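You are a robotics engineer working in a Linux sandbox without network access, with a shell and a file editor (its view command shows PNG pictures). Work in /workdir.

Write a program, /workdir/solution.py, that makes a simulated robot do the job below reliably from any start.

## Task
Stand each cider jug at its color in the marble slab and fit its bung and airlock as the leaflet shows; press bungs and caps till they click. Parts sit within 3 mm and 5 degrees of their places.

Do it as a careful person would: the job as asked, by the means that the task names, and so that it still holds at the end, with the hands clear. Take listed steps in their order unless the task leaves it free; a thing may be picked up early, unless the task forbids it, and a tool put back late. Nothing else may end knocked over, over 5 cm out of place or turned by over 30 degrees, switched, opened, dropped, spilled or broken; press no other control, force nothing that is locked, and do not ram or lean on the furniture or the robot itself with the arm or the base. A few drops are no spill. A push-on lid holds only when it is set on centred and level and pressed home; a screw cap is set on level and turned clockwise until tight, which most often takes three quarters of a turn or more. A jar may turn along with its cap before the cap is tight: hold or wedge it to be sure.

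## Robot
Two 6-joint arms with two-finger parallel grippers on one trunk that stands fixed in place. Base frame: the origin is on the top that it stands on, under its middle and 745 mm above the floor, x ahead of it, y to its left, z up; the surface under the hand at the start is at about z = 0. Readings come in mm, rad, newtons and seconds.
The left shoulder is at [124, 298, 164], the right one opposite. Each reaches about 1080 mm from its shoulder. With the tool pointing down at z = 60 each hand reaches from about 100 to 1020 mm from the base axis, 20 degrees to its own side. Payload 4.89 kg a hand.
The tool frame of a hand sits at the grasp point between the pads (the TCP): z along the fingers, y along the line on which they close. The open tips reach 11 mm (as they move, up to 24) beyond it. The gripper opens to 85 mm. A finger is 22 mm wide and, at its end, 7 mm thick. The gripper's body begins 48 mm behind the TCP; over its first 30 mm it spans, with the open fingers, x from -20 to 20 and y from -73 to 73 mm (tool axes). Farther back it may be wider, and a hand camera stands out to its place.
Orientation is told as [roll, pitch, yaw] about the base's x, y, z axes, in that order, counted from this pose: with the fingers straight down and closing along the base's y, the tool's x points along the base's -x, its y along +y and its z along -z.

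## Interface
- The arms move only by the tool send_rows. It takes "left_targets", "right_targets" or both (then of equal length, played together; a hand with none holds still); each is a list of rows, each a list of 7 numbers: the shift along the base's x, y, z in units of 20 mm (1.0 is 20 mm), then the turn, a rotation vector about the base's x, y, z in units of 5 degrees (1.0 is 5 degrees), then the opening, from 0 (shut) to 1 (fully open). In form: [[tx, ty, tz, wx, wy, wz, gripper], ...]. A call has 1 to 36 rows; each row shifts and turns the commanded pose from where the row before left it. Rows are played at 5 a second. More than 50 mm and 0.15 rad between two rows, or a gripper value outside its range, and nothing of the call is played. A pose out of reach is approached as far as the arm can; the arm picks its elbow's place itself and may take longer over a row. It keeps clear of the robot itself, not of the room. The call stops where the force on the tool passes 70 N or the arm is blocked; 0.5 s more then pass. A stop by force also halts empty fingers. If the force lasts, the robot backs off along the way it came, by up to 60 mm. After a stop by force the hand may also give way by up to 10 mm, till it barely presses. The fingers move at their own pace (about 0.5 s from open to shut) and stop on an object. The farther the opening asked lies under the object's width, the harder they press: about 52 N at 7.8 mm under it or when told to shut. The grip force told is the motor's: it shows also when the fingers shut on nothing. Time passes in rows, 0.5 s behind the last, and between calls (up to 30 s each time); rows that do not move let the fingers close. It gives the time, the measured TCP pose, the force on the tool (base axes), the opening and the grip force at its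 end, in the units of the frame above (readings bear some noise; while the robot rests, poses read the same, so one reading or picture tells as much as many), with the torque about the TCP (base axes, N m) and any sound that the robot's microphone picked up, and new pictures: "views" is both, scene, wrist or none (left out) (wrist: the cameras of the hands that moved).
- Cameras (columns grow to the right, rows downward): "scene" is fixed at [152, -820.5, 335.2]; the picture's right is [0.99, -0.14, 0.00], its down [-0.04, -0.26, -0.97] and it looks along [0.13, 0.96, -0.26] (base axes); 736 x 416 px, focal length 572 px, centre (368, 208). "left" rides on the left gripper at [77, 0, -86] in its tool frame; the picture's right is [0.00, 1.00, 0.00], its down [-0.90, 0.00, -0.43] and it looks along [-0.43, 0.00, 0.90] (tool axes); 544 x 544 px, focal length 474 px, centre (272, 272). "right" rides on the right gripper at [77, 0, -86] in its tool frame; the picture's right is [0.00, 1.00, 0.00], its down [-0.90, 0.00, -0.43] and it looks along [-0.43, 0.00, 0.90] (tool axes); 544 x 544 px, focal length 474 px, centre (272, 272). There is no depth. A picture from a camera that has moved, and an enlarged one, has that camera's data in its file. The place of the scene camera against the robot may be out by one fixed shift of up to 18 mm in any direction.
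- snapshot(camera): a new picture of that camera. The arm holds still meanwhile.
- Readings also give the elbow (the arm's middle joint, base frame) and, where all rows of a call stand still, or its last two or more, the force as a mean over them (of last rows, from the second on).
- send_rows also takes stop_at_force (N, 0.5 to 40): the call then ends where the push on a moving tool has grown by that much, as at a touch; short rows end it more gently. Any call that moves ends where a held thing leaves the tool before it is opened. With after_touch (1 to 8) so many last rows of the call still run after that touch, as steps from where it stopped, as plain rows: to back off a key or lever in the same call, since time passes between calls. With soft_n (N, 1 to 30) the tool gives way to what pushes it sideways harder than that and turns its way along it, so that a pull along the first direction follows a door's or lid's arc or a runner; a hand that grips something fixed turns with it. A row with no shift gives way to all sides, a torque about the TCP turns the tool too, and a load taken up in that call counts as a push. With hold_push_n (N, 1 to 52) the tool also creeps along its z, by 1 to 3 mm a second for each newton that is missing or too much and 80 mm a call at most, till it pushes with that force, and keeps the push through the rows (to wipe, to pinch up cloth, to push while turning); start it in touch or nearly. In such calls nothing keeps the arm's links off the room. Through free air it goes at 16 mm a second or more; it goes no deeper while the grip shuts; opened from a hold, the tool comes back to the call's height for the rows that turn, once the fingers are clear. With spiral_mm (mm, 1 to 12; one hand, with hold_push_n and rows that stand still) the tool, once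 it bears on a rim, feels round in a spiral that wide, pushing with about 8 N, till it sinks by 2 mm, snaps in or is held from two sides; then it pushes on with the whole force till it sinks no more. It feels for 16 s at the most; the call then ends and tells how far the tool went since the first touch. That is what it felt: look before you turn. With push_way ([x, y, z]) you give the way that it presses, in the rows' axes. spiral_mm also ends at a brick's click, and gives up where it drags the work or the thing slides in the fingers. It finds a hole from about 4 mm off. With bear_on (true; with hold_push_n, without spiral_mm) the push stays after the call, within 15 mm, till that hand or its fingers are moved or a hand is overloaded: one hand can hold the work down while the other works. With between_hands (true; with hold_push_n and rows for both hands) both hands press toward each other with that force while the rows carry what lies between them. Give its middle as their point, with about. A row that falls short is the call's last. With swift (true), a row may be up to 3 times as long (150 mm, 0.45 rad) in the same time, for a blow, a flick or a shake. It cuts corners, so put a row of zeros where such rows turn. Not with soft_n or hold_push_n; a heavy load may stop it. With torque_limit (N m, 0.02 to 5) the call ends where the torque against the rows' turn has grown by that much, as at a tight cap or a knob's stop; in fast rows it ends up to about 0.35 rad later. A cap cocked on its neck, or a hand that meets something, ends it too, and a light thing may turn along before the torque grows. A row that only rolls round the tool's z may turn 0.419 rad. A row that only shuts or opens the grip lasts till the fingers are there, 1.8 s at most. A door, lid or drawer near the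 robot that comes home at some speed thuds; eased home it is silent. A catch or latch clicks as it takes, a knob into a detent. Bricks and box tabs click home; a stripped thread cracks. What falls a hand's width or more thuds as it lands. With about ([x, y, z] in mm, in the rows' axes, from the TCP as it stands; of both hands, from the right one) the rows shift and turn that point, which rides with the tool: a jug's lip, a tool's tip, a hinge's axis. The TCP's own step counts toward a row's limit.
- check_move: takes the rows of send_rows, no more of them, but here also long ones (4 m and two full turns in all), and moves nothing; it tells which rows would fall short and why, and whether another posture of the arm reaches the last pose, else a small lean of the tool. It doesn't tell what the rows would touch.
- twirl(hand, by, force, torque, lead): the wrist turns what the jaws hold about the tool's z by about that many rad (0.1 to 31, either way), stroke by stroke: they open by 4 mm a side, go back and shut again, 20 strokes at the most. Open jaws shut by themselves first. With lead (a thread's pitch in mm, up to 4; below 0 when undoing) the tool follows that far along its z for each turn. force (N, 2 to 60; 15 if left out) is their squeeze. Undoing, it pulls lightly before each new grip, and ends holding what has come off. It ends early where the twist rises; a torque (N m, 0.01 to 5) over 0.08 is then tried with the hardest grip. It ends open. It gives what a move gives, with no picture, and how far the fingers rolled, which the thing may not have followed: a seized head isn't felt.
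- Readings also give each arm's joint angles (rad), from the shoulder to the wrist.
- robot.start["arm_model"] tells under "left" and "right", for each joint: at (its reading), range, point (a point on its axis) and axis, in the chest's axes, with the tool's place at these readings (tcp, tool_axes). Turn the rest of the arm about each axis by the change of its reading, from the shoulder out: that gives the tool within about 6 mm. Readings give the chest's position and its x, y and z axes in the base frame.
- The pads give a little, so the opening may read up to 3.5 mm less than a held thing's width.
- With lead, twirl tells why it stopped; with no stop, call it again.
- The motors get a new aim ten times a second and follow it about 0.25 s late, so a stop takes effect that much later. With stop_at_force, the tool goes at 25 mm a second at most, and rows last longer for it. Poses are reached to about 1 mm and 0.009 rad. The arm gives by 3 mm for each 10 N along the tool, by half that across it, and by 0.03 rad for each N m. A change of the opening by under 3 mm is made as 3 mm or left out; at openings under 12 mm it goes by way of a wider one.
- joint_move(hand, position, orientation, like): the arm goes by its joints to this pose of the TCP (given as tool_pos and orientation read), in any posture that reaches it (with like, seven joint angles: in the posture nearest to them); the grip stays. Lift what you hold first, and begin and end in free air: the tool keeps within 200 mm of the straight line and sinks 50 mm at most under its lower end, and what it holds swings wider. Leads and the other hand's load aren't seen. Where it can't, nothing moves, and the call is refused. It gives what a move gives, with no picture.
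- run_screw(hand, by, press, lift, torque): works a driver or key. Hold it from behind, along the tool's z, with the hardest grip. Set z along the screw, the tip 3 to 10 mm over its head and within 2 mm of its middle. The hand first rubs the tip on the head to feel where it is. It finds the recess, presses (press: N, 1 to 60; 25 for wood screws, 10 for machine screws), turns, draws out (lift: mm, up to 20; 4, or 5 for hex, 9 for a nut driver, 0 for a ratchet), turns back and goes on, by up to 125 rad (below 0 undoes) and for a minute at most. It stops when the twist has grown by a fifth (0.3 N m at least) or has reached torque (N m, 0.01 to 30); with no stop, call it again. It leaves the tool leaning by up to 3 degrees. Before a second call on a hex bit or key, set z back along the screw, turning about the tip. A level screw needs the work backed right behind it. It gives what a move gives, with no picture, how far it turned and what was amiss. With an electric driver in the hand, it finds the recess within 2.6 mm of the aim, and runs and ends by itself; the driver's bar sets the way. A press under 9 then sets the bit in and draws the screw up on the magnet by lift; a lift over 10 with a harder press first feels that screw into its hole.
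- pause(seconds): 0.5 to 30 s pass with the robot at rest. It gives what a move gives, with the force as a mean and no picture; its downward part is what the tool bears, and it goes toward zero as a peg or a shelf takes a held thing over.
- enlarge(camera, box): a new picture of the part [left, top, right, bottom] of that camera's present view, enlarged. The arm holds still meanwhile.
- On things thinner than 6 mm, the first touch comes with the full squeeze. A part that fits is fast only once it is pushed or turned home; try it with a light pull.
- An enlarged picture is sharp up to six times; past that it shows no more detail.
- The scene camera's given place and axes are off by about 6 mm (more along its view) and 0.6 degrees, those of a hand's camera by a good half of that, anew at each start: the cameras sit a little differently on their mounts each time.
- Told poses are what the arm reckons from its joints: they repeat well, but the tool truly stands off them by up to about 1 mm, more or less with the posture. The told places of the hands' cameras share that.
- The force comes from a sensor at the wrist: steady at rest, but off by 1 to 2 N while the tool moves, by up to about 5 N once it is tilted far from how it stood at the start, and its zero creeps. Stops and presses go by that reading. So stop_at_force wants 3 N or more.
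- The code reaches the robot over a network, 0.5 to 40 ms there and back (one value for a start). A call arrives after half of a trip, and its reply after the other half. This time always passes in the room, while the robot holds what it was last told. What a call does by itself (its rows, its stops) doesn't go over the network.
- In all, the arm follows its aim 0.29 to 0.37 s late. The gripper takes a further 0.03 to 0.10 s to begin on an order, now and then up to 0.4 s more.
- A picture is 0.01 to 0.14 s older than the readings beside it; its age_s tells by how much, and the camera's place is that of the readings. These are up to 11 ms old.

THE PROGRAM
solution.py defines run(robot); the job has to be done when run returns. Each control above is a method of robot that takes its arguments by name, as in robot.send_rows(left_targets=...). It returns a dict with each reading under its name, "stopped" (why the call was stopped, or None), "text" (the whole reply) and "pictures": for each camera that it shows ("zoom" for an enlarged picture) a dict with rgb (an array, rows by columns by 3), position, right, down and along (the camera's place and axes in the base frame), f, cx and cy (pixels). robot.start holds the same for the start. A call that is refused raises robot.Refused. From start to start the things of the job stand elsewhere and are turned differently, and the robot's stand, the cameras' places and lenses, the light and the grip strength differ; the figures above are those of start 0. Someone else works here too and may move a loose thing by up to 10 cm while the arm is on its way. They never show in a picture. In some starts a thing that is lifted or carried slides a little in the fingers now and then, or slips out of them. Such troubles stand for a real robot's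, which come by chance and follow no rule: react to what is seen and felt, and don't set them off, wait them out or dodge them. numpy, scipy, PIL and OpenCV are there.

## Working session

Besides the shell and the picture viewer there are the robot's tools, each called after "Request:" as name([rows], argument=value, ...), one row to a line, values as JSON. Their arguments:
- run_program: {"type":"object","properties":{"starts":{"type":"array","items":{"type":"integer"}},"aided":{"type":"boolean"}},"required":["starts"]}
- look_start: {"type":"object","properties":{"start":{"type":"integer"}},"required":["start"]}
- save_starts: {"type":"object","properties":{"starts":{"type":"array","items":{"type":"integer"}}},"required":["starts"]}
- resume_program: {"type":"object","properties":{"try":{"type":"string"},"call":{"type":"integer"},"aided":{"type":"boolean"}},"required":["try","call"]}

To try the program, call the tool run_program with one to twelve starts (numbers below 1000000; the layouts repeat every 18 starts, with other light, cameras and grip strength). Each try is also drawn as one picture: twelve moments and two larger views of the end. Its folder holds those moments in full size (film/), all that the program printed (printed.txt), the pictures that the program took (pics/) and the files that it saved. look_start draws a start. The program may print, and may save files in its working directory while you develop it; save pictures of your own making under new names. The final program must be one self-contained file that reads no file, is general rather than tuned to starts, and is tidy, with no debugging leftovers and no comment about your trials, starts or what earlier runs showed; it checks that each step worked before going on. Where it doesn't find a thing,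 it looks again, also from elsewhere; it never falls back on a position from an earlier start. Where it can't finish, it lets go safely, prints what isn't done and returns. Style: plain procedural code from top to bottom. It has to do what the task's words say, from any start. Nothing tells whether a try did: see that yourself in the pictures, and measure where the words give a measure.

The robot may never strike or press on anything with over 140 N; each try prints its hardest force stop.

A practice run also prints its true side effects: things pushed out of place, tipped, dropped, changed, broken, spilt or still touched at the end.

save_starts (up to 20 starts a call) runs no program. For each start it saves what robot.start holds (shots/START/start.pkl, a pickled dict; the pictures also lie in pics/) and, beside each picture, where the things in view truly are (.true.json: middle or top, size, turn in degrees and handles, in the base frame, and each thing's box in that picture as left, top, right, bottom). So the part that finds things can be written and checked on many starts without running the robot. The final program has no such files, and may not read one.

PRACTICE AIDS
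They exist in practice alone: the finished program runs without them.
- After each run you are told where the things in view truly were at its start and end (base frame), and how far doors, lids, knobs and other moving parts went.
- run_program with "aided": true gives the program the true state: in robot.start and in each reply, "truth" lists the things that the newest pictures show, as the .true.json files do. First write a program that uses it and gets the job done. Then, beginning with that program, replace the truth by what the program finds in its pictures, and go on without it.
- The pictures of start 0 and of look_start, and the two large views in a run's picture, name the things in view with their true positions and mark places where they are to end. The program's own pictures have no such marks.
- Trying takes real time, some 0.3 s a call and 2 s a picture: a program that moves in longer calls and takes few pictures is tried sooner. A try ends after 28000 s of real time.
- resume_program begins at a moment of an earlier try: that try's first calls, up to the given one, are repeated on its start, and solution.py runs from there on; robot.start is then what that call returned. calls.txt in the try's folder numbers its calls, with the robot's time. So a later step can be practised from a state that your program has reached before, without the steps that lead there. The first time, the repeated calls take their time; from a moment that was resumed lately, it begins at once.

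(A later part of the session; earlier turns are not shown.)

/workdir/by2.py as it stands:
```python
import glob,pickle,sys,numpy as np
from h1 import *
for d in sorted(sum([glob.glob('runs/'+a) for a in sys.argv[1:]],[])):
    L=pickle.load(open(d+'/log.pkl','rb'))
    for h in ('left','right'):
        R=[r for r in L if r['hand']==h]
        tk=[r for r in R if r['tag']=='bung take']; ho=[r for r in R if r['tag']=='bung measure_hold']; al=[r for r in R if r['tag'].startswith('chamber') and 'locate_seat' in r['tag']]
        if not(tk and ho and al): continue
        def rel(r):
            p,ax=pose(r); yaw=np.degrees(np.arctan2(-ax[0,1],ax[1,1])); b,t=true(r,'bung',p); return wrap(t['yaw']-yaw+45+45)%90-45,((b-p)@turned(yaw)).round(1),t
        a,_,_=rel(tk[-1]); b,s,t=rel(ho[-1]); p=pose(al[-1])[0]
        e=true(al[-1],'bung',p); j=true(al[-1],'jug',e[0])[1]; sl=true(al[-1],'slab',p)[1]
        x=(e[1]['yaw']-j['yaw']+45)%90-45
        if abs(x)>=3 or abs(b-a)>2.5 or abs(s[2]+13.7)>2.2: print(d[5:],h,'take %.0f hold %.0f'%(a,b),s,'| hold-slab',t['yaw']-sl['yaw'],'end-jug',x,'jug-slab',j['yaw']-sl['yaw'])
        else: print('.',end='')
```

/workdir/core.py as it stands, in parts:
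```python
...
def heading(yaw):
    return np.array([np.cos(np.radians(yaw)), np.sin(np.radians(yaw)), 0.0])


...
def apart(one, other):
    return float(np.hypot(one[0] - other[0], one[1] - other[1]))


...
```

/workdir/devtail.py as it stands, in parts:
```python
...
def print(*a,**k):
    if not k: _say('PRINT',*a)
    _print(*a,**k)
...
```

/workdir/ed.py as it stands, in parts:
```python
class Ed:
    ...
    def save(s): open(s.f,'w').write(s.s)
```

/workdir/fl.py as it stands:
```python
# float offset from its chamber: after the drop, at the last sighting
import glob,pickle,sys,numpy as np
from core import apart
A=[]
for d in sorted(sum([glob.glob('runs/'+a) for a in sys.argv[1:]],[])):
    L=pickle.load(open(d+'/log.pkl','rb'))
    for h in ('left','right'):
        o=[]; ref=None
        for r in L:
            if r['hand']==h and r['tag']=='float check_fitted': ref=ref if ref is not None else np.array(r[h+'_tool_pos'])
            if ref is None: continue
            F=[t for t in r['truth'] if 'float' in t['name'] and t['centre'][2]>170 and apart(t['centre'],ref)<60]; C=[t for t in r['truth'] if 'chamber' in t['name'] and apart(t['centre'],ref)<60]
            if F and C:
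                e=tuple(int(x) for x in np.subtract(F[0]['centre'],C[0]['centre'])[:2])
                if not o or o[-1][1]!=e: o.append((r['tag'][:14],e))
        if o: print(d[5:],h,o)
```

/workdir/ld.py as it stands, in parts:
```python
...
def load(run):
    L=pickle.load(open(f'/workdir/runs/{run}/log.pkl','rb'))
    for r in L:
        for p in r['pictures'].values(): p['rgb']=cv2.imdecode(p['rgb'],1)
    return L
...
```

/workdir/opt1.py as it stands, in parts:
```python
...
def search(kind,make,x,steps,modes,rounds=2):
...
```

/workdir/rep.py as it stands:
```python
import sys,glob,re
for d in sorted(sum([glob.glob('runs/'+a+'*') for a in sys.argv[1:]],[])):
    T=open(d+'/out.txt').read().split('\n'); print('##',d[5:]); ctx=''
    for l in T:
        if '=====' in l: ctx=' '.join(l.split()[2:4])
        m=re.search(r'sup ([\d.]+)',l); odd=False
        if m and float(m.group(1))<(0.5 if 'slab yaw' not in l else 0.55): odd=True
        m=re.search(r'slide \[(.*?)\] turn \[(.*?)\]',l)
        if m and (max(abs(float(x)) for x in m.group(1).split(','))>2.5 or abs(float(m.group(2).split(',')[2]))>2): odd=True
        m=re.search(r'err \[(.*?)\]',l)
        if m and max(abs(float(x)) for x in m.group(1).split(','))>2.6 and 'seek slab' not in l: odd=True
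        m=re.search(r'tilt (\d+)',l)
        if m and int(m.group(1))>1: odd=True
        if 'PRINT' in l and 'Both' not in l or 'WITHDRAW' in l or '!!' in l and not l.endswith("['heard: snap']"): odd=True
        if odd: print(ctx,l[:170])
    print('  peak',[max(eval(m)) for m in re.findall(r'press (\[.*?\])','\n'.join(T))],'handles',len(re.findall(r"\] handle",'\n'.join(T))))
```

Request:
run_program(starts=[64,65,66,67,68,69,70,71], aided=true)

```text
start 64: the program ran to its end; ended at 516 s after 421 calls; force stops 0; side effects: none; picture: runs/048_start64/film.png
truly, at the start (base frame, mm): marble jug slab middle [330.0, 99.0, 9.0], turned -92.0 degrees; brown stoneware jug middle [376.0, -147.0, 83.0], turned -58.0 degrees; airlock chamber middle [277.0, -119.0, 55.0], turned -93.0 degrees; blue stoneware jug middle [367.0, 453.0, 83.0], turned -61.0 degrees; airlock chamber middle [270.0, 487.0, 55.0], turned -96.0 degrees; airlock float middle [355.0, 349.0, 31.0], turned -96.0 degrees; rubber bung middle [274.0, -182.0, 46.0], turned -93.0 degrees; rubber bung middle [263.0, 425.0, 46.0], turned -96.0 degrees; airlock cap middle [260.0, 351.0, 18.0], turned -96.0 degrees; airlock leaflet middle [589.0, 124.0, 133.0], turned -98.0 degrees; blue jug board middle [317.0, 414.0, 24.0], turned -96.0 degrees; brown jug board middle [329.0, -189.0, 24.0], turned -93.0 degrees
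truly, at the end (base frame, mm): marble jug slab middle [330.0, 99.0, 9.0], turned -92.0 degrees; brown stoneware jug middle [332.0, 155.0, 77.0], turned -92.0 degrees; airlock chamber middle [332.0, 156.0, 167.0], turned -92.0 degrees; airlock float middle [332.0, 156.0, 182.0], turned -93.0 degrees; blue stoneware jug middle [329.0, 42.0, 77.0], turned -93.0 degrees; airlock chamber middle [329.0, 43.0, 167.0], turned -92.0 degrees; airlock float middle [330.0, 43.0, 182.0], turned -96.0 degrees; rubber bung middle [332.0, 156.0, 146.0], turned -92.0 degrees; airlock cap middle [332.0, 157.0, 205.0], turned -93.0 degrees; rubber bung middle [329.0, 43.0, 146.0], turned -89.0 degrees; airlock cap middle [330.0, 43.0, 205.0], turned -92.0 degrees; small green t-shirt middle [318.0, -476.0, 32.0], its own corners (two of the hem, then the upper outer ends) [[241.0, -481.0, 2.0], [311.0, -473.0, 1.0], [370.0, -570.0, 1.0], [264.0, -406.0, 1.0]], the middle of its top edge [409.0, -501.0, 2.0], 20% lying open; blue jug board middle [317.0, 414.0, 24.0], turned -96.0 degrees
Both jugs stand in the slab with bungs and airlocks fitted.

start 65: the program ran to its end; ended at 540 s after 443 calls; force stops 1, the hardest at 70 N; side effects: none; picture: runs/048_start65/film.png
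truly, at the start (base frame, mm): marble jug slab middle [273.0, 88.0, 9.0], turned -88.0 degrees; brown stoneware jug middle [366.0, -141.0, 83.0], turned -52.0 degrees; airlock chamber middle [264.0, -122.0, 55.0], turned -87.0 degrees; airlock float middle [370.0, -245.0, 31.0], turned -87.0 degrees; blue stoneware jug middle [380.0, 453.0, 83.0], turned -59.0 degrees; airlock float middle [373.0, 349.0, 31.0], turned -94.0 degrees; rubber bung middle [267.0, -185.0, 46.0], turned -87.0 degrees; airlock cap middle [275.0, -258.0, 18.0], turned -87.0 degrees; airlock cap middle [278.0, 347.0, 18.0], turned -94.0 degrees; airlock leaflet middle [601.0, 162.0, 133.0], turned -95.0 degrees; brown jug board middle [322.0, -188.0, 24.0], turned -87.0 degrees
truly, at the end (base frame, mm): marble jug slab middle [273.0, 88.0, 9.0], turned -88.0 degrees; brown stoneware jug middle [272.0, 144.0, 77.0], turned -89.0 degrees; airlock chamber middle [272.0, 145.0, 168.0], turned -88.0 degrees; airlock float middle [273.0, 145.0, 182.0], turned -89.0 degrees; blue stoneware jug middle [277.0, 31.0, 77.0], turned -88.0 degrees; airlock chamber middle [277.0, 32.0, 167.0], turned -89.0 degrees; airlock float middle [277.0, 32.0, 182.0], turned -88.0 degrees; rubber bung middle [272.0, 145.0, 147.0], turned -90.0 degrees; airlock cap middle [273.0, 145.0, 206.0], turned -90.0 degrees; rubber bung middle [277.0, 32.0, 146.0], turned -88.0 degrees; airlock cap middle [277.0, 32.0, 205.0], turned -94.0 degrees; small green t-shirt middle [317.0, -476.0, 32.0], its own corners (two of the hem, then the upper outer ends) [[241.0, -481.0, 2.0], [311.0, -473.0, 1.0], [370.0, -570.0, 1.0], [264.0, -406.0, 1.0]], the middle of its top edge [409.0, -502.0, 2.0], 20% lying open; blue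 jug board middle [332.0, 411.0, 24.0], turned -94.0 degrees
left arm, place part cap - it slipped out of the fingers
Both jugs stand in the slab with bungs and airlocks fitted.

start 66: the program ran to its end; ended at 511 s after 438 calls; force stops 0; side effects: none; picture: runs/048_start66/film.png
truly, at the start (base frame, mm): marble jug slab middle [293.0, 94.0, 9.0], turned -106.0 degrees; brown stoneware jug middle [370.0, -146.0, 83.0], turned -55.0 degrees; airlock chamber middle [270.0, -122.0, 55.0], turned -90.0 degrees; airlock float middle [370.0, -250.0, 31.0], turned -90.0 degrees; blue stoneware jug middle [367.0, 439.0, 83.0], turned -66.0 degrees; airlock chamber middle [273.0, 482.0, 55.0], turned -101.0 degrees; airlock float middle [347.0, 337.0, 31.0], turned -101.0 degrees; rubber bung middle [270.0, -185.0, 46.0], turned -90.0 degrees; airlock cap middle [275.0, -258.0, 18.0], turned -90.0 degrees; rubber bung middle [261.0, 420.0, 46.0], turned -101.0 degrees; airlock cap middle [252.0, 347.0, 18.0], turned -101.0 degrees; airlock leaflet middle [611.0, 120.0, 133.0], turned -91.0 degrees; brown jug board middle [325.0, -190.0, 24.0], turned -90.0 degrees
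truly, at the end (base frame, mm): marble jug slab middle [293.0, 94.0, 9.0], turned -106.0 degrees; brown stoneware jug middle [310.0, 146.0, 77.0], turned -105.0 degrees; airlock chamber middle [310.0, 147.0, 167.0], turned -107.0 degrees; airlock float middle [311.0, 147.0, 182.0], turned -107.0 degrees; blue stoneware jug middle [277.0, 40.0, 77.0], turned -105.0 degrees; airlock chamber middle [277.0, 41.0, 167.0], turned -106.0 degrees; airlock float middle [277.0, 41.0, 182.0], turned -104.0 degrees; rubber bung middle [310.0, 147.0, 146.0], turned -104.0 degrees; airlock cap middle [310.0, 147.0, 205.0], turned -107.0 degrees; rubber bung middle [277.0, 41.0, 146.0], turned -107.0 degrees; airlock cap middle [278.0, 41.0, 205.0], turned -107.0 degrees; small green t-shirt middle [317.0, -476.0, 32.0], its own corners (two of the hem, then the upper outer ends) [[241.0, -481.0, 2.0], [311.0, -473.0, 1.0], [370.0, -570.0, 1.0], [264.0, -406.0, 1.0]], the middle of its top edge [409.0, -502.0, 2.0], 20% lying open; blue jug board middle [314.0, 404.0, 24.0], turned -101.0 degrees
Both jugs stand in the slab with bungs and airlocks fitted.

start 67: the program ran to its end; ended at 529 s after 434 calls; force stops 0; side effects: none; picture: runs/048_start67/film.png
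truly, at the start (base frame, mm): marble jug slab middle [305.0, 110.0, 9.0], turned -83.0 degrees; brown stoneware jug middle [351.0, -135.0, 83.0], turned -48.0 degrees; airlock chamber middle [248.0, -125.0, 55.0], turned -83.0 degrees; airlock float middle [364.0, -239.0, 31.0], turned -83.0 degrees; blue stoneware jug middle [364.0, 468.0, 83.0], turned -55.0 degrees; airlock chamber middle [264.0, 493.0, 55.0], turned -90.0 degrees; airlock float middle [363.0, 364.0, 31.0], turned -90.0 degrees; rubber bung middle [256.0, -187.0, 46.0], turned -83.0 degrees; airlock cap middle [271.0, -259.0, 18.0], turned -83.0 degrees; rubber bung middle [263.0, 430.0, 46.0], turned -90.0 degrees; airlock cap middle [268.0, 357.0, 18.0], turned -90.0 degrees; airlock leaflet middle [616.0, 140.0, 133.0], turned -92.0 degrees; brown jug board middle [312.0, -185.0, 24.0], turned -83.0 degrees
truly, at the end (base frame, mm): marble jug slab middle [305.0, 110.0, 9.0], turned -83.0 degrees; brown stoneware jug middle [299.0, 165.0, 77.0], turned -83.0 degrees; airlock chamber middle [299.0, 166.0, 167.0], turned -83.0 degrees; airlock float middle [299.0, 166.0, 182.0], turned -83.0 degrees; blue stoneware jug middle [312.0, 55.0, 77.0], turned -82.0 degrees; airlock chamber middle [312.0, 55.0, 168.0], turned -83.0 degrees; airlock float middle [313.0, 54.0, 182.0], turned -83.0 degrees; rubber bung middle [299.0, 165.0, 146.0], turned -83.0 degrees; airlock cap middle [299.0, 166.0, 205.0], turned -83.0 degrees; rubber bung middle [312.0, 55.0, 147.0], turned -83.0 degrees; airlock cap middle [312.0, 55.0, 206.0], turned -83.0 degrees; small green t-shirt middle [317.0, -476.0, 32.0], its own corners (two of the hem, then the upper outer ends) [[241.0, -481.0, 2.0], [311.0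, -473.0, 1.0], [370.0, -570.0, 1.0], [264.0, -406.0, 1.0]], the middle of its top edge [409.0, -502.0, 2.0], 20% lying open; blue jug board middle [318.0, 424.0, 24.0], turned -90.0 degrees
Both jugs stand in the slab with bungs and airlocks fitted.

start 68: the program ran to its end; ended at 507 s after 424 calls; force stops 0; side effects: none; picture: runs/048_start68/film.png
truly, at the start (base frame, mm): marble jug slab middle [301.0, 43.0, 9.0], turned -115.0 degrees; brown stoneware jug middle [370.0, -196.0, 83.0], turned -55.0 degrees; airlock chamber middle [270.0, -172.0, 55.0], turned -90.0 degrees; airlock float middle [370.0, -300.0, 31.0], turned -90.0 degrees; blue stoneware jug middle [373.0, 383.0, 83.0], turned -54.0 degrees; airlock chamber middle [273.0, 405.0, 55.0], turned -89.0 degrees; airlock float middle [375.0, 278.0, 31.0], turned -89.0 degrees; rubber bung middle [270.0, -235.0, 46.0], turned -90.0 degrees; airlock cap middle [275.0, -308.0, 18.0], turned -90.0 degrees; rubber bung middle [274.0, 342.0, 46.0], turned -89.0 degrees; airlock cap middle [280.0, 269.0, 18.0], turned -89.0 degrees; airlock leaflet middle [597.0, -5.0, 133.0], turned -91.0 degrees; brown jug board middle [325.0, -240.0, 24.0], turned -90.0 degrees; blue jug board middle [329.0, 338.0, 24.0], turned -89.0 degrees
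truly, at the end (base frame, mm): marble jug slab middle [301.0, 43.0, 9.0], turned -115.0 degrees; brown stoneware jug middle [324.0, 92.0, 77.0], turned -113.0 degrees; airlock chamber middle [324.0, 93.0, 167.0], turned -115.0 degrees; airlock float middle [324.0, 93.0, 182.0], turned -115.0 degrees; blue stoneware jug middle [276.0, -7.0, 77.0], turned -116.0 degrees; airlock chamber middle [276.0, -7.0, 167.0], turned -115.0 degrees; airlock float middle [276.0, -7.0, 182.0], turned -114.0 degrees; rubber bung middle [324.0, 93.0, 146.0], turned -113.0 degrees; airlock cap middle [324.0, 93.0, 205.0], turned -115.0 degrees; rubber bung middle [276.0, -7.0, 146.0], turned -115.0 degrees; airlock cap middle [276.0, -7.0, 205.0], turned -116.0 degrees; small green t-shirt middle [317.0, -526.0, 32.0], its own corners (two of the hem, then the upper outer ends) [[241.0, -531.0, 2.0], [311.0, -523.0, 1.0], [370.0, -620.0, 1.0], [264.0, -456.0, 1.0]], the middle of its top edge [409.0, -552.0, 2.0], 20% lying open; blue jug board middle [329.0, 338.0, 24.0], turned -89.0 degrees; brown jug board middle [325.0, -240.0, 24.0], turned -90.0 degrees
Both jugs stand in the slab with bungs and airlocks fitted.

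start 69: the program ran to its end; ended at 532 s after 446 calls; force stops 0; side effects: none; picture: runs/048_start69/film.png
truly, at the start (base frame, mm): marble jug slab middle [268.0, 108.0, 9.0], turned -65.0 degrees; brown stoneware jug middle [370.0, -146.0, 83.0], turned -55.0 degrees; airlock chamber middle [270.0, -122.0, 55.0], turned -90.0 degrees; airlock float middle [370.0, -250.0, 31.0], turned -90.0 degrees; blue stoneware jug middle [374.0, 438.0, 83.0], turned -61.0 degrees; airlock chamber middle [277.0, 471.0, 55.0], turned -96.0 degrees; airlock float middle [364.0, 334.0, 31.0], turned -96.0 degrees; rubber bung middle [270.0, -185.0, 46.0], turned -90.0 degrees; airlock cap middle [275.0, -258.0, 18.0], turned -90.0 degrees; rubber bung middle [270.0, 408.0, 46.0], turned -96.0 degrees; airlock cap middle [268.0, 335.0, 18.0], turned -96.0 degrees; airlock leaflet middle [576.0, 8.0, 133.0], turned -98.0 degrees; blue jug board middle [325.0, 398.0, 24.0], turned -96.0 degrees; brown jug board middle [325.0, -190.0, 24.0], turned -90.0 degrees
truly, at the end (base frame, mm): marble jug slab middle [268.0, 108.0, 9.0], turned -65.0 degrees; brown stoneware jug middle [245.0, 158.0, 77.0], turned -66.0 degrees; airlock chamber middle [245.0, 159.0, 167.0], turned -65.0 degrees; airlock float middle [246.0, 159.0, 182.0], turned -69.0 degrees; blue stoneware jug middle [292.0, 57.0, 77.0], turned -66.0 degrees; airlock chamber middle [292.0, 58.0, 167.0], turned -64.0 degrees; airlock float middle [293.0, 58.0, 182.0], turned -64.0 degrees; rubber bung middle [245.0, 158.0, 146.0], turned -66.0 degrees; airlock cap middle [246.0, 159.0, 206.0], turned -66.0 degrees; rubber bung middle [292.0, 58.0, 146.0], turned -67.0 degrees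; airlock cap middle [292.0, 58.0, 205.0], turned -61.0 degrees; small green t-shirt middle [317.0, -476.0, 32.0], its own corners (two of the hem, then the upper outer ends) [[241.0, -481.0, 2.0], [311.0, -473.0, 1.0], [370.0, -570.0, 1.0], [264.0, -406.0, 1.0]], the middle of its top edge [409.0, -502.0, 2.0], 20% lying open; blue jug board middle [325.0, 398.0, 24.0], turned -96.0 degrees
left arm, place part cap - it is no longer where it was seen
Both jugs stand in the slab with bungs and airlocks fitted.

start 70: the program ran to its end; ended at 538 s after 443 calls; force stops 0; side effects: none; picture: runs/048_start70/film.png
truly, at the start (base frame, mm): marble jug slab middle [336.0, 52.0, 9.0], turned -58.0 degrees; brown stoneware jug middle [371.0, -198.0, 83.0], turned -59.0 degrees; airlock chamber middle [273.0, -167.0, 55.0], turned -94.0 degrees; airlock float middle [364.0, -302.0, 31.0], turned -94.0 degrees; blue stoneware jug middle [363.0, 384.0, 83.0], turned -63.0 degrees; airlock chamber middle [267.0, 421.0, 55.0], turned -98.0 degrees; airlock float middle [349.0, 281.0, 31.0], turned -98.0 degrees; rubber bung middle [268.0, -230.0, 46.0], turned -94.0 degrees; rubber bung middle [258.0, 358.0, 46.0], turned -98.0 degrees; airlock cap middle [254.0, 285.0, 18.0], turned -98.0 degrees; airlock leaflet middle [590.0, 70.0, 133.0], turned -94.0 degrees; blue jug board middle [312.0, 346.0, 24.0], turned -98.0 degrees; brown jug board middle [323.0, -239.0, 24.0], turned -94.0 degrees; uncapped bottle middle [800.0, -450.0, 230.0], turned 0.0 degrees
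truly, at the end (base frame, mm): marble jug slab middle [336.0, 52.0, 9.0], turned -58.0 degrees; brown stoneware jug middle [307.0, 100.0, 77.0], turned -56.0 degrees; airlock chamber middle [307.0, 100.0, 167.0], turned -58.0 degrees; airlock float middle [308.0, 100.0, 182.0], turned -54.0 degrees; blue stoneware jug middle [366.0, 5.0, 77.0], turned -59.0 degrees; airlock chamber middle [366.0, 6.0, 167.0], turned -58.0 degrees; airlock float middle [366.0, 5.0, 182.0], turned -58.0 degrees; rubber bung middle [307.0, 100.0, 146.0], turned -58.0 degrees; airlock cap middle [307.0, 101.0, 205.0], turned -59.0 degrees; rubber bung middle [365.0, 6.0, 146.0], turned -61.0 degrees; airlock cap middle [366.0, 6.0, 205.0], turned -58.0 degrees; small green t-shirt middle [317.0, -526.0, 32.0], its own corners (two of the hem, then the upper outer ends) [[241.0, -531.0, 2.0], [311.0, -523.0, 1.0], [370.0, -620.0, 1.0], [264.0, -456.0, 1.0]], the middle of its top edge [409.0, -552.0, 2.0], 20% lying open; blue jug board middle [312.0, 346.0, 24.0], turned -98.0 degrees; brown jug board middle [323.0, -239.0, 24.0], turned -94.0 degrees
Both jugs stand in the slab with bungs and airlocks fitted.

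start 71: the program ran to its end; ended at 535 s after 448 calls; force stops 0; side effects: none; picture: runs/048_start71/film.png
truly, at the start (base frame, mm): marble jug slab middle [271.0, 130.0, 9.0], turned -71.0 degrees; brown stoneware jug middle [367.0, -138.0, 83.0], turned -53.0 degrees; airlock chamber middle [266.0, -118.0, 55.0], turned -88.0 degrees; airlock float middle [371.0, -242.0, 31.0], turned -88.0 degrees; blue stoneware jug middle [370.0, 454.0, 83.0], turned -55.0 degrees; airlock chamber middle [270.0, 478.0, 55.0], turned -90.0 degrees; airlock float middle [370.0, 350.0, 31.0], turned -90.0 degrees; rubber bung middle [269.0, -181.0, 46.0], turned -88.0 degrees; airlock cap middle [277.0, -254.0, 18.0], turned -88.0 degrees; rubber bung middle [270.0, 415.0, 46.0], turned -90.0 degrees; airlock cap middle [275.0, 342.0, 18.0], turned -90.0 degrees; airlock leaflet middle [605.0, 95.0, 133.0], turned -87.0 degrees; brown jug board middle [324.0, -184.0, 24.0], turned -88.0 degrees
truly, at the end (base frame, mm): marble jug slab middle [271.0, 130.0, 9.0], turned -71.0 degrees; brown stoneware jug middle [254.0, 182.0, 77.0], turned -72.0 degrees; airlock chamber middle [254.0, 183.0, 167.0], turned -70.0 degrees; airlock float middle [253.0, 184.0, 182.0], turned -73.0 degrees; blue stoneware jug middle [288.0, 77.0, 77.0], turned -73.0 degrees; airlock chamber middle [288.0, 78.0, 168.0], turned -71.0 degrees; airlock float middle [288.0, 76.0, 182.0], turned -72.0 degrees; rubber bung middle [254.0, 182.0, 146.0], turned -72.0 degrees; airlock cap middle [254.0, 183.0, 205.0], turned -72.0 degrees; rubber bung middle [288.0, 78.0, 147.0], turned -70.0 degrees; airlock cap middle [288.0, 78.0, 206.0], turned -72.0 degrees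; small green t-shirt middle [318.0, -476.0, 32.0], its own corners (two of the hem, then the upper outer ends) [[241.0, -481.0, 2.0], [311.0, -473.0, 1.0], [370.0, -570.0, 1.0], [264.0, -406.0, 1.0]], the middle of its top edge [409.0, -501.0, 2.0], 20% lying open; blue jug board middle [325.0, 410.0, 24.0], turned -90.0 degrees
right arm, place part float - it is no longer where it was seen
Both jugs stand in the slab with bungs and airlocks fitted.
```

```bash
cd /workdir; python3 rep.py 048; python3 by2.py '048*'; echo; python3 fl.py '048*'
```

```text
## 048_start64
left chamber [292] #45 hold: slide [0.2, 0.5, 3.1] turn [0.0, 0.0, 0.0] sup 0.87 w 32.8 err [0.0, 0.9, -0.4] tyaw -92.0 tilt 0
  peak [22, 26, 14, 29] handles 11
## 048_start65
left jug [80] #21 hold: slide [-1.3, 1.0, -4.0] turn [0.0, 0.0, 3.0] sup 0.56 w 34.0 err [-0.9, 0.6, 0.1] tyaw -91.0 tilt 1
right jug [119] #27 hold: slide [-0.5, -0.1, -3.8] turn [0.0, 0.0, 0.5] sup 0.77 w 34.0 err [0.1, -0.6, 0.1] tyaw -89.0 tilt 0
left bung [190]    !! ['heard: snap', 'stopped in row 1 (left hand): the force on the tool passed its limit at 70 N (the readings are from ']
left cap [436]    !! ['stopped in row 3 (left hand): the held thing left the tool; the commanded pose is now the measured o']
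left cap [436] PRINT left arm, place part cap - it slipped out of the fingers
right cap [513] #78 hold: slide [2.3, 0.2, 3.7] turn [0.0, 0.0, 0.0] sup 0.87 w 38.9 err [0.0, 0.1, -1.4] tyaw -90.0 tilt 1
  peak [38, 26, 26, 18] handles 11
## 048_start66
left jug [76] #19 hold: slide [-0.8, -0.0, -5.7] turn [0.0, 0.0, 3.0] sup 0.75 w 33.9 err [-0.1, -0.2, -0.1] tyaw -109.0 tilt 0
right bung [222] #39 hold: slide [0.7, 0.4, -2.8] turn [0.0, 0.0, 0.0] sup 0.74 w 25.7 err [0.5, -0.5, -1.2] tyaw -107.0 tilt 0
  peak [31, 38, 15, 24] handles 12
## 048_start67
  peak [28, 32, 14, 13] handles 11
## 048_start68
left jug [79] #21 hold: slide [-1.1, 0.8, -3.8] turn [0.0, 0.0, 3.5] sup 0.76 w 34.1 err [-1.7, 0.2, -0.3] tyaw -118.0 tilt 0
  peak [28, 34, 16, 25] handles 11
## 048_start69
right jug [116] #27 hold: slide [-0.2, 0.1, -2.3] turn [0.0, 0.0, 3.0] sup 0.66 w 33.9 err [-0.4, -0.1, 0.8] tyaw -68.0 tilt 0
left cap [428] #70 close [0.0, 0.0, 0.0] sup 0.00 err [-99.7, 4.1, -0.0] tyaw -84.0 tilt 0
left cap [428] PRINT left arm, place part cap - it is no longer where it was seen
right cap [505] #80 hold: slide [1.4, 0.7, 2.8] turn [0.0, 0.0, 0.0] sup 0.81 w 38.7 err [1.0, 0.0, -3.0] tyaw -66.0 tilt 2
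  peak [32, 30, 28, 14] handles 12
## 048_start70
  peak [33, 33, 26, 14] handles 12
## 048_start71
right jug [126] WITHDRAW True
right jug [135] #29 hold: slide [-0.7, 0.1, -4.9] turn [0.0, 0.0, -6.0] sup 0.73 w 34.1 err [-0.0, -0.9, 0.3] tyaw -66.0 tilt 0
right chamber [340] #53 hold: slide [-0.0, -0.2, 3.8] turn [0.0, 0.0, 0.0] sup 0.80 w 32.8 err [0.3, -0.7, -0.2] tyaw -72.0 tilt 0
right float [398] #64 close [0.3, -1.2, 0.0] sup 0.00 err [23.1, -78.4, -0.0] tyaw -89.0 tilt 0
right float [398] PRINT right arm, place part float - it is no longer where it was seen
left cap [457] #76 hold: slide [-0.1, -1.1, 5.6] turn [0.0, 0.0, 0.0] sup 0.82 w 38.7 err [-0.8, -0.3, -0.5] tyaw -72.0 tilt 2
right cap [507] #81 hold: slide [0.7, -0.0, 3.0] turn [0.0, 0.0, 0.0] sup 0.82 w 38.7 err [0.5, -0.4, -1.8] tyaw -72.0 tilt 2
  peak [28, 23, 25, 23] handles 12
048_start64 left take -0 hold -0 [ -1.2  -0.2 -14.4] | hold-slab 0.0 end-jug 4.0 jug-slab -1.0
..048_start65 right take 0 hold -10 [  0.8  -0.4 -13.7] | hold-slab -10.0 end-jug -1.0 jug-slab -1.0
048_start66 left take 0 hold 7 [ -1.9   0.3 -14.2] | hold-slab 6.0 end-jug -2.0 jug-slab 1.0
.....048_start69 left take -0 hold 7 [ -0.1  -0.4 -14. ] | hold-slab 7.0 end-jug -1.0 jug-slab -1.0
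048_start69 right take -1 hold -6 [ -0.5   0.7 -14. ] | hold-slab -5.0 end-jug 0.0 jug-slab -1.0
..048_start71 left take -0 hold -1 [ -1.5   0.4 -15.9] | hold-slab -1.0 end-jug 3.0 jug-slab -2.0
.
048_start64 left [('float check_fi', (1, 0))]
048_start64 right [('float check_fi', (1, -1))]
048_start65 left [('float check_fi', (0, 0))]
048_start65 right [('float check_fi', (1, 0))]
048_start66 left [('float check_fi', (0, 0)), ('cap take/locat', (-1, 0))]
048_start66 right [('float check_fi', (1, -1))]
048_start67 left [('float check_fi', (1, -1)), ('cap take/locat', (2, -1))]
048_start67 right [('float check_fi', (0, 0))]
048_start68 left [('float check_fi', (0, -1)), ('cap take/locat', (0, 0))]
048_start68 right [('float check_fi', (0, 0))]
048_start69 left [('float check_fi', (0, 1)), ('cap take/locat', (1, 0))]
048_start69 right [('float check_fi', (1, 1))]
048_start70 left [('float check_fi', (0, 0)), ('cap take/locat', (0, -1))]
048_start70 right [('float check_fi', (0, 0))]
048_start71 left [('float check_fi', (0, -2))]
048_start71 right [('float check_fi', (-1, 0))]
```

View /workdir/runs/048_start65/film.png

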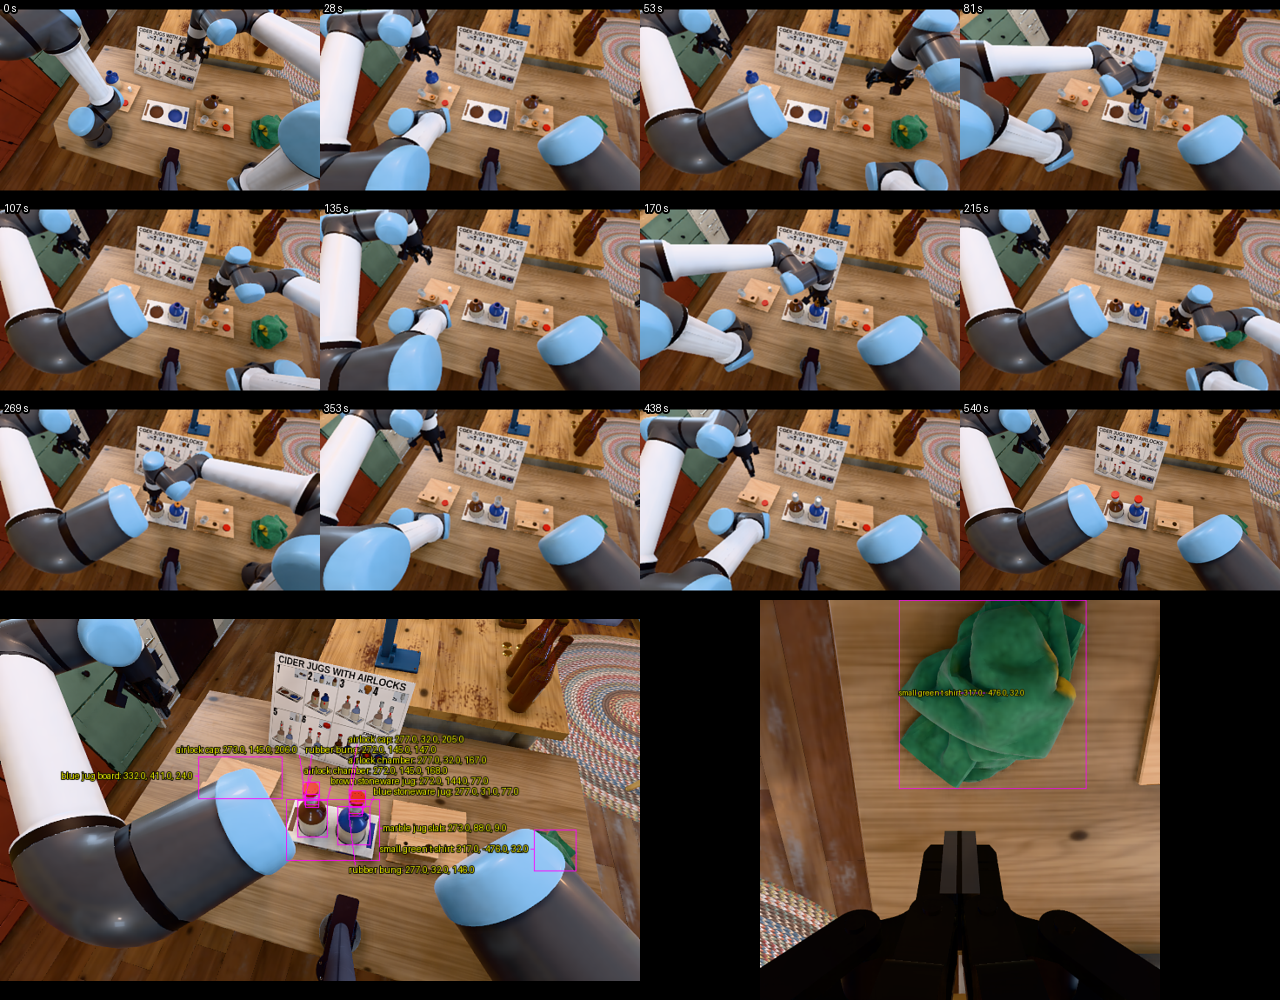

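```bash
cd /workdir && ls runs/048_start65 runs/048_start65/film | head -50; cat runs/048_start65/printed.txt | head; grep -n "press\|guard" runs/048_start65/out.txt | head -40
```

```text
runs/048_start65:
calls.txt
film
film.png
log.pkl
out.txt
pics
printed.txt
solution.py

runs/048_start65/film:
00_0s.png
01_28s.png
02_53s.png
03_81s.png
04_107s.png
05_135s.png
06_170s.png
07_215s.png
08_269s.png
09_353s.png
10_438s.png
11_540s.png
left arm, place part cap - it slipped out of the fingers
Both jugs stand in the slab with bungs and airlocks fitted.
19:[84]   guard 6 stopped off [0.2, 0.3, 4.8] F [-0.4, 0.2, -5.7]
35:[123]   guard 6 stopped off [-0.3, -0.6, 4.6] F [-0.6, 0.6, -5.5]
48:[160]   guard 9 stopped off [-0.6, -0.2, 13.7] F [-0.6, -0.9, -0.6]
49:[181]   guard 5 stopped off [0.4, -0.5, 16.2] F [-0.6, -0.1, 0.9]
51:[190]   press [5, 10, 9, 12, 18, 23, 28, 32, 38, 0] z 183.6 True
62:[228]   guard 9 stopped off [-0.1, -0.5, 14.6] F [-0.1, 0.6, -1.9]
63:[249]   guard 5 stopped off [0.1, 0.1, 15.1] F [0.2, 0.6, 0.4]
65:[256]   press [4, 8, 8, 14, 17, 22, 26, 24] z 184.9 True
78:[306]   guard 6 stopped off [-0.1, -0.3, 4.0] F [-0.1, -0.5, 1.5]
88:[340]   guard 6 stopped off [0.3, -0.1, 4.5] F [-0.3, 0.8, 1.7]
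98:[375]   guard 6 through off [0.2, 0.3, 0.2] F [0.1, -0.5, 0.6]
110:[411]   guard 6 through off [0.6, 0.0, -0.2] F [-0.3, -0.2, 0.0]
127:[467]   guard 6 stopped off [0.2, 0.3, 4.7] F [0.0, -0.3, 0.9]
128:[479]   guard 5 stopped off [0.2, 0.1, 6.2] F [-0.1, 0.0, 1.3]
130:[483]   press [5, 12, 17, 22, 26] z 234.3 True
138:[518]   guard 6 stopped off [0.8, 0.0, 4.9] F [-0.5, 0.0, 1.9]
139:[530]   guard 5 stopped off [0.6, 0.4, 7.2] F [-0.6, 0.4, 1.9]
141:[534]   press [5, 12, 15, 18] z 235.3 True
```

```bash
cd /workdir && cat > jo.py <<'EOF'
# jug axis against its recess, from the logged truth
import glob,pickle,sys,numpy as np
from core import apart,heading,turned
A={'left':[],'right':[]}
for d in sorted(sum([glob.glob('runs/'+a) for a in sys.argv[1:]],[])):
    L=pickle.load(open(d+'/log.pkl','rb'))
    slab=[t for r in L for t in r['truth'] if 'slab' in t['name']][-1]
    out=[]
    for h,s,nm in (('left',1,'blue'),('right',-1,'brown')):
        rec=np.array(slab['centre'])+s*55.7*heading(slab['yaw']); seq=[]
        for r in L:
            J=[t for t in r['truth'] if nm+' stoneware' in t['name'] and apart(t['centre'],rec)<8 and t['centre'][2]<79]
            if J:
                e=tuple((np.array(J[0]['centre'])-heading(J[0]['yaw'])-rec)[:2].round(1))
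                if not seq or seq[-1][1]!=e: seq.append((r['tag'][:12],e,J[0]['yaw']-slab['yaw']))
        if seq: A[h].append((seq[0][1],seq[-1][1])); print(d[5:],h,[(a,[float(x) for x in b],c) for a,b,c in seq])
for h in A:
    a=np.array(A[h]); print(h,'first',a[:,0].mean(0).round(2),a[:,0].std(0).round(2),'last',a[:,1].mean(0).round(2),a[:,1].std(0).round(2),'max',np.linalg.norm(a[:,1],axis=1).max().round(1))
EOF
python3 jo.py '048*'; cat start0/pics/000_scene.json | head -30; ls start0/pics
```

```text
048_start64 left [('jug check_fi', [-1.0, 0.7], 0.0), ('bung align_h', [0.0, 0.7], -4.0), ('bung align_h', [1.0, -0.3], -1.0)]
048_start64 right [('jug check_fi', [0.1, 1.3], 1.0)]
048_start65 left [('jug check_fi', [1.0, 0.7], 0.0), ('bung align_h', [2.0, -0.3], 0.0)]
048_start65 right [('jug check_fi', [-0.1, 0.3], 0.0), ('bung align_h', [1.1, 1.3], -12.0), ('bung align_h', [0.9, 1.3], -1.0)]
048_start66 left [('jug check_fi', [-0.4, 0.5], 0.0), ('bung align_h', [-0.5, 0.5], 9.0), ('bung align_h', [-0.4, 0.5], 1.0), ('bung align_h', [-0.4, 1.5], 1.0), ('cap take/loc', [-0.4, 0.5], 1.0)]
048_start66 right [('jug check_fi', [0.9, -0.6], 0.0), ('bung align_h', [2.0, -0.6], -2.0), ('bung align_h', [1.9, -0.6], 1.0)]
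048_start67 left [('jug check_fi', [0.1, 0.3], 1.0), ('bung align_h', [0.1, 1.3], 1.0)]
048_start67 right [('jug check_fi', [0.6, 0.7], 1.0), ('bung align_h', [0.7, 0.7], 0.0)]
048_start68 left [('jug check_fi', [-1.1, 1.4], 1.0), ('bung align_h', [-1.0, 1.4], -1.0)]
048_start68 right [('jug check_fi', [-1.1, 0.4], 0.0), ('bung align_h', [-1.1, -0.6], 0.0), ('bung align_h', [-0.1, -0.6], 2.0)]
048_start69 left [('jug check_fi', [0.0, -0.6], 0.0), ('bung align_h', [-0.1, 0.3], 8.0), ('bung align_h', [0.1, 0.4], -1.0)]
048_start69 right [('jug check_fi', [0.1, -0.6], 0.0), ('bung align_h', [0.2, 0.5], -5.0), ('bung align_h', [0.1, 0.4], -1.0)]
048_start70 left [('jug check_fi', [1.0, 0.1], 0.0), ('bung align_h', [0.0, 1.1], -5.0)]
048_start70 right [('jug check_fi', [0.0, 0.6], -1.0)]
048_start71 left [('jug check_fi', [-0.4, 0.6], -1.0), ('bung align_h', [-1.4, 0.6], -2.0)]
048_start71 right [('jug check_fi', [-0.2, 0.3], -1.0), ('bung align_h', [-0.2, -0.7], -1.0), ('bung align_h', [0.8, 0.3], -1.0)]
left first [-0.1   0.46] [0.75 0.54] last [0.05 0.59] [1.01 0.62] max 2.0
right first [0.04 0.3 ] [0.55 0.6 ] last [0.55 0.42] [0.63 0.69] max 2.0
{"position": [152.0, -820.5, 335.2], "right": [0.9903, -0.1388, 0.0], "down": [-0.0359, -0.2559, -0.966], "along": [0.1341, 0.9567, -0.2584], "f": 571.5, "cx": 368.0, "cy": 208.0, "age_s": 0.091}000_left.json
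000_left.png
000_right.json
000_right.png
000_scene.json
000_scene.png
```

View /workdir/start0/pics/000_scene.png

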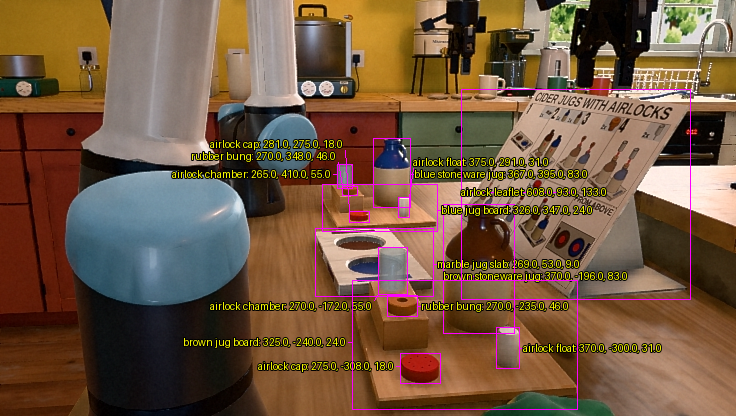

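```bash
cd /workdir && cat ld.py; cat > v1.py <<'EOF'
import pickle,cv2,numpy as np
from PIL import Image
L=pickle.load(open('runs/048_start65/log.pkl','rb'))
ims=[]
for i,r in enumerate(L):
    if r['tag'] in('cap take','cap measure_hold','chamber take','float take','chamber measure_hold'):
        p=r['pictures'][r['hand']]; im=cv2.imdecode(p['rgb'],1)
        print(i,r['tag'],r['hand']); ims.append(cv2.resize(im[130:430,122:422],(400,400),interpolation=cv2.INTER_CUBIC))
ims=ims[:12]
while len(ims)%4: ims.append(ims[0]*0)
Image.fromarray(np.vstack([np.hstack(ims[i:i+4]) for i in range(0,len(ims),4)])).save('v1.png')
EOF
python3 v1.py
```

```text
import pickle,cv2,numpy as np
def load(run):
    L=pickle.load(open(f'/workdir/runs/{run}/log.pkl','rb'))
    for r in L:
        for p in r['pictures'].values(): p['rgb']=cv2.imdecode(p['rgb'],1)
    return L
def sheet(ims,out,cols=4,scale=1.0,labels=None):
    ims=[cv2.resize(i,None,fx=scale,fy=scale,interpolation=cv2.INTER_AREA) if scale!=1 else i.copy() for i in ims]
    h=max(i.shape[0] for i in ims); w=max(i.shape[1] for i in ims)
    M=np.zeros((h*((len(ims)+cols-1)//cols),w*cols,3),np.uint8)
    for k,i in enumerate(ims):
        if i.ndim==2: i=np.dstack([i]*3)
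        i=np.ascontiguousarray(i)
        if labels: cv2.putText(i,str(labels[k]),(3,12),0,0.42,(0,255,0),1)
        M[k//cols*h:k//cols*h+i.shape[0],k%cols*w:k%cols*w+i.shape[1]]=i
    cv2.imwrite(out,M[:,:,::-1])
44 chamber take left
46 chamber measure_hold left
49 chamber take right
51 chamber measure_hold right
55 float take left
62 float take right
69 cap take left
71 cap take left
73 cap measure_hold left
76 cap take right
78 cap measure_hold right
```

View /workdir/v1.png

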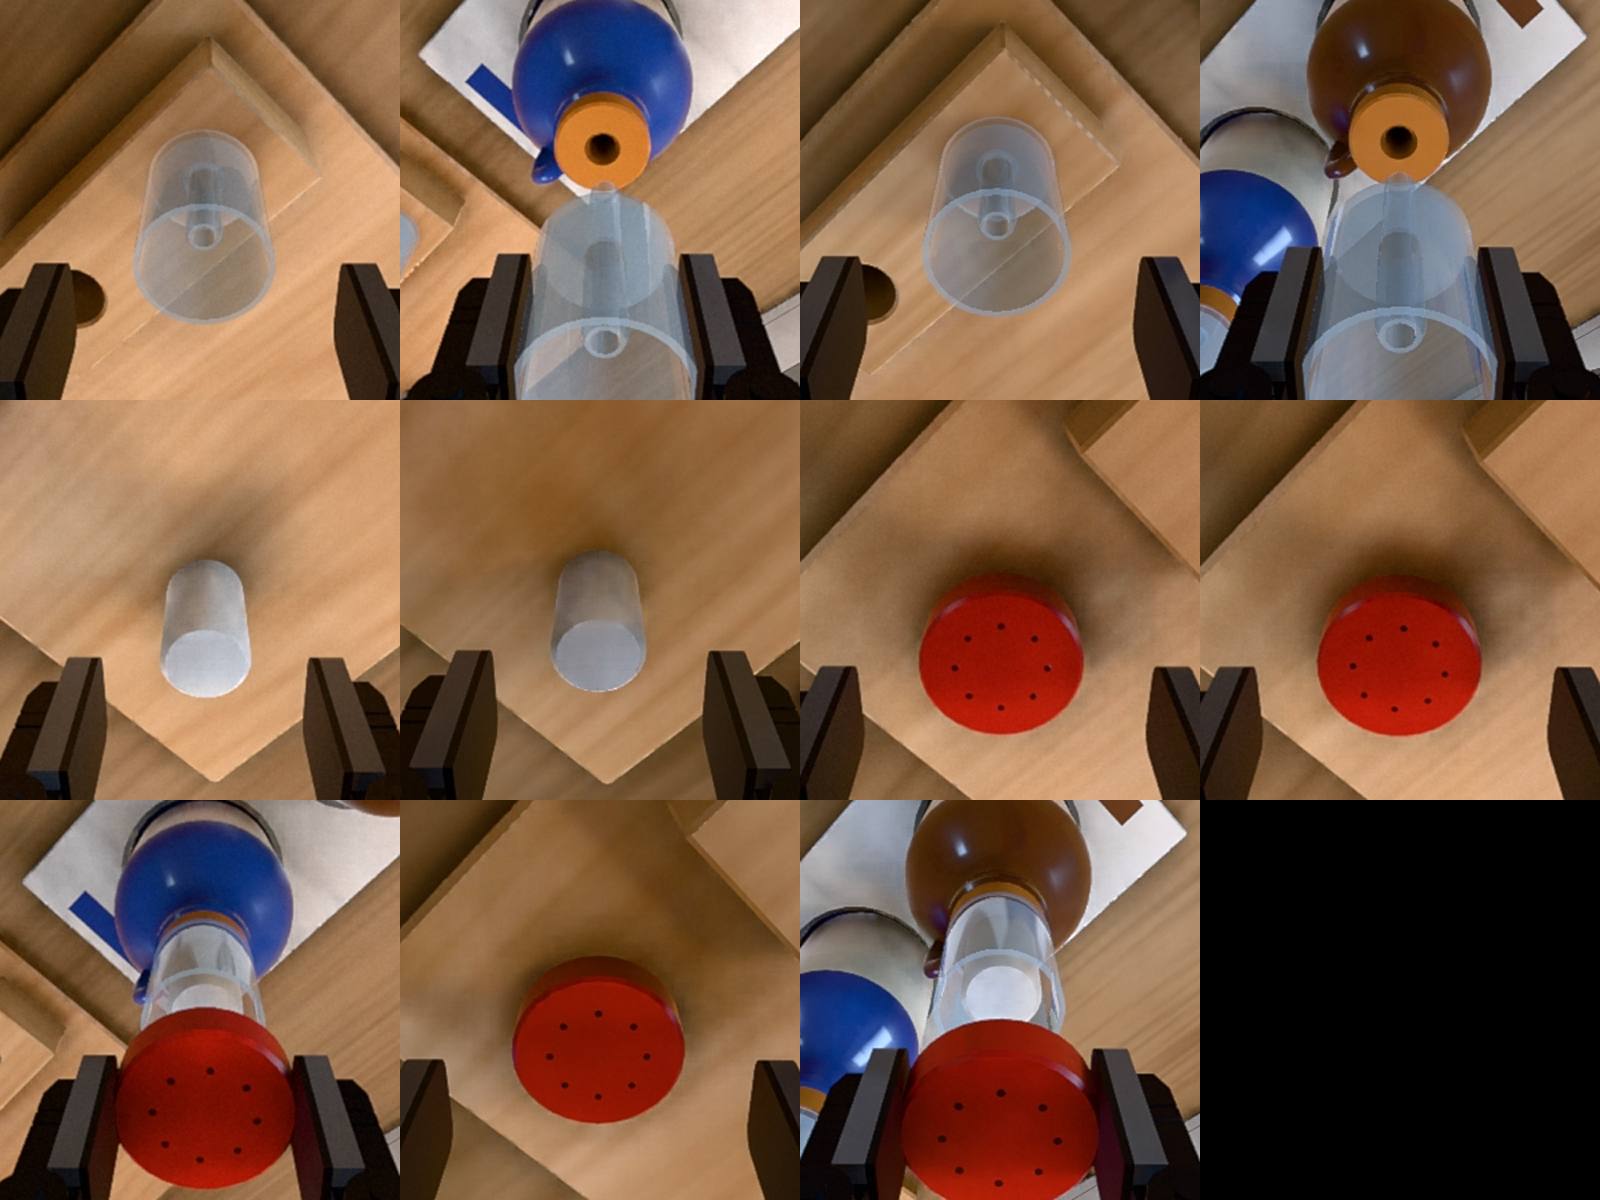

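```bash
cd /workdir && cat > cy.py <<'EOF'
import glob,re,sys,numpy as np
R={k:[] for k in('chamber','float','cap')}
for d in sorted(glob.glob('runs/0[2-4]*_start*')):
    try: T=open(d+'/out.txt').read().split('\n')
    except: continue
    kind=None; slab=None
    for l in T:
        m=re.search(r'seek slab.*tyaw (-?[\d.]+)',l)
        if m: slab=float(m.group(1))
        if '=====' in l: kind=l.split()[3]
        m=re.search(r'hold:.*tyaw (-?[\d.]+)',l)
        if m and kind in R and slab is not None: R[kind].append(((float(m.group(1))-slab+45)%90-45,d[5:]))
for k,v in R.items():
    a=np.array([x for x,_ in v]); print(k,len(a),'>5:',(abs(a)>5).sum(),[(x,d) for x,d in v if abs(x)>5])
EOF
python3 cy.py
```

```text
chamber 131 >5: 0 []
float 128 >5: 2 [(16.0, '022_start13'), (-7.0, '032_start21')]
cap 125 >5: 3 [(-32.0, '035_start38'), (-6.0, '035_start50'), (-6.0, '048_start65')]
```

```bash
cd /workdir && grep -H "PRINT" runs/0[2-4]*_start*/out.txt | grep -v "Both jugs" | grep -v "^runs/035_start\(37\|49\|39\|41\)\|038_start59" | sed 's/out.txt//; s/runs\///' | cut -c1-130; ls -d runs/0[2-4]*_start* | wc -l
```

```text
022_start11/:[147] PRINT left arm, place part bung - it slipped out of the fingers
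022_start13/:[314] PRINT left arm, place part float - it slipped out of the fingers
022_start13/:[434] PRINT right arm, place part cap - it slipped out of the fingers
022_start14/:[264] PRINT right arm, place part chamber - it slipped out of the fingers
022_start15/:[369] PRINT left arm, place part cap - the fingers shut on nothing
022_start16/:[144] PRINT left arm, place part bung - it slipped out of the fingers
022_start16/:[362] PRINT right arm, place part float - it slipped out of the fingers
022_start16/:[380] PRINT right arm, place part float - the float is not to be seen
022_start16/:[397] PRINT right arm, place part float - the float is not to be seen
022_start16/:[414] PRINT right arm, place part float - the float is not to be seen
022_start16/:[460] PRINT Not done: brown float, brown cap
026_start27/:[336] PRINT right arm, place part float - the fingers shut on nothing
032_start21/:[309] PRINT left arm, place part float - the fingers shut on nothing
032_start22/:[378] PRINT left arm, place part cap - the fingers met something on the way down
032_start26/:[395] PRINT left arm, place part cap - the fingers shut on nothing
032_start35/:[367] PRINT right arm, place part float - the float in the slab is not to be seen
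032_start35/:[386] PRINT right arm, place part float - the float is not to be seen
032_start35/:[404] PRINT right arm, place part float - the float is not to be seen
032_start35/:[420] PRINT right arm, place part float - the float is not to be seen
032_start35/:[466] PRINT Not done: brown float, brown cap
033_start40/:[526] PRINT right arm, place part cap - it is no longer where it was seen
035_start38/:[434] PRINT right arm, place part cap - it slipped out of the fingers
035_start44/:[352] PRINT right arm, place part float - it is no longer where it was seen
035_start45/:[354] PRINT left arm, place part float - it is no longer where it was seen
035_start50/:[439] PRINT right arm, place part cap - it is no longer where it was seen
036_start39/:[298] PRINT left arm, place part float - it is no longer where it was seen
038_start54/:[72] PRINT left arm, place part jug - it slipped out of the fingers
038_start54/:[91] PRINT left arm, place part jug - it slipped out of the fingers
038_start62/:[297] PRINT left arm, place part float - it is no longer where it was seen
038_start63/:[396] PRINT right arm, place part float - it slipped out of the fingers
048_start65/:[436] PRINT left arm, place part cap - it slipped out of the fingers
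048_start69/:[428] PRINT left arm, place part cap - it is no longer where it was seen
048_start71/:[398] PRINT right arm, place part float - it is no longer where it was seen
83
```

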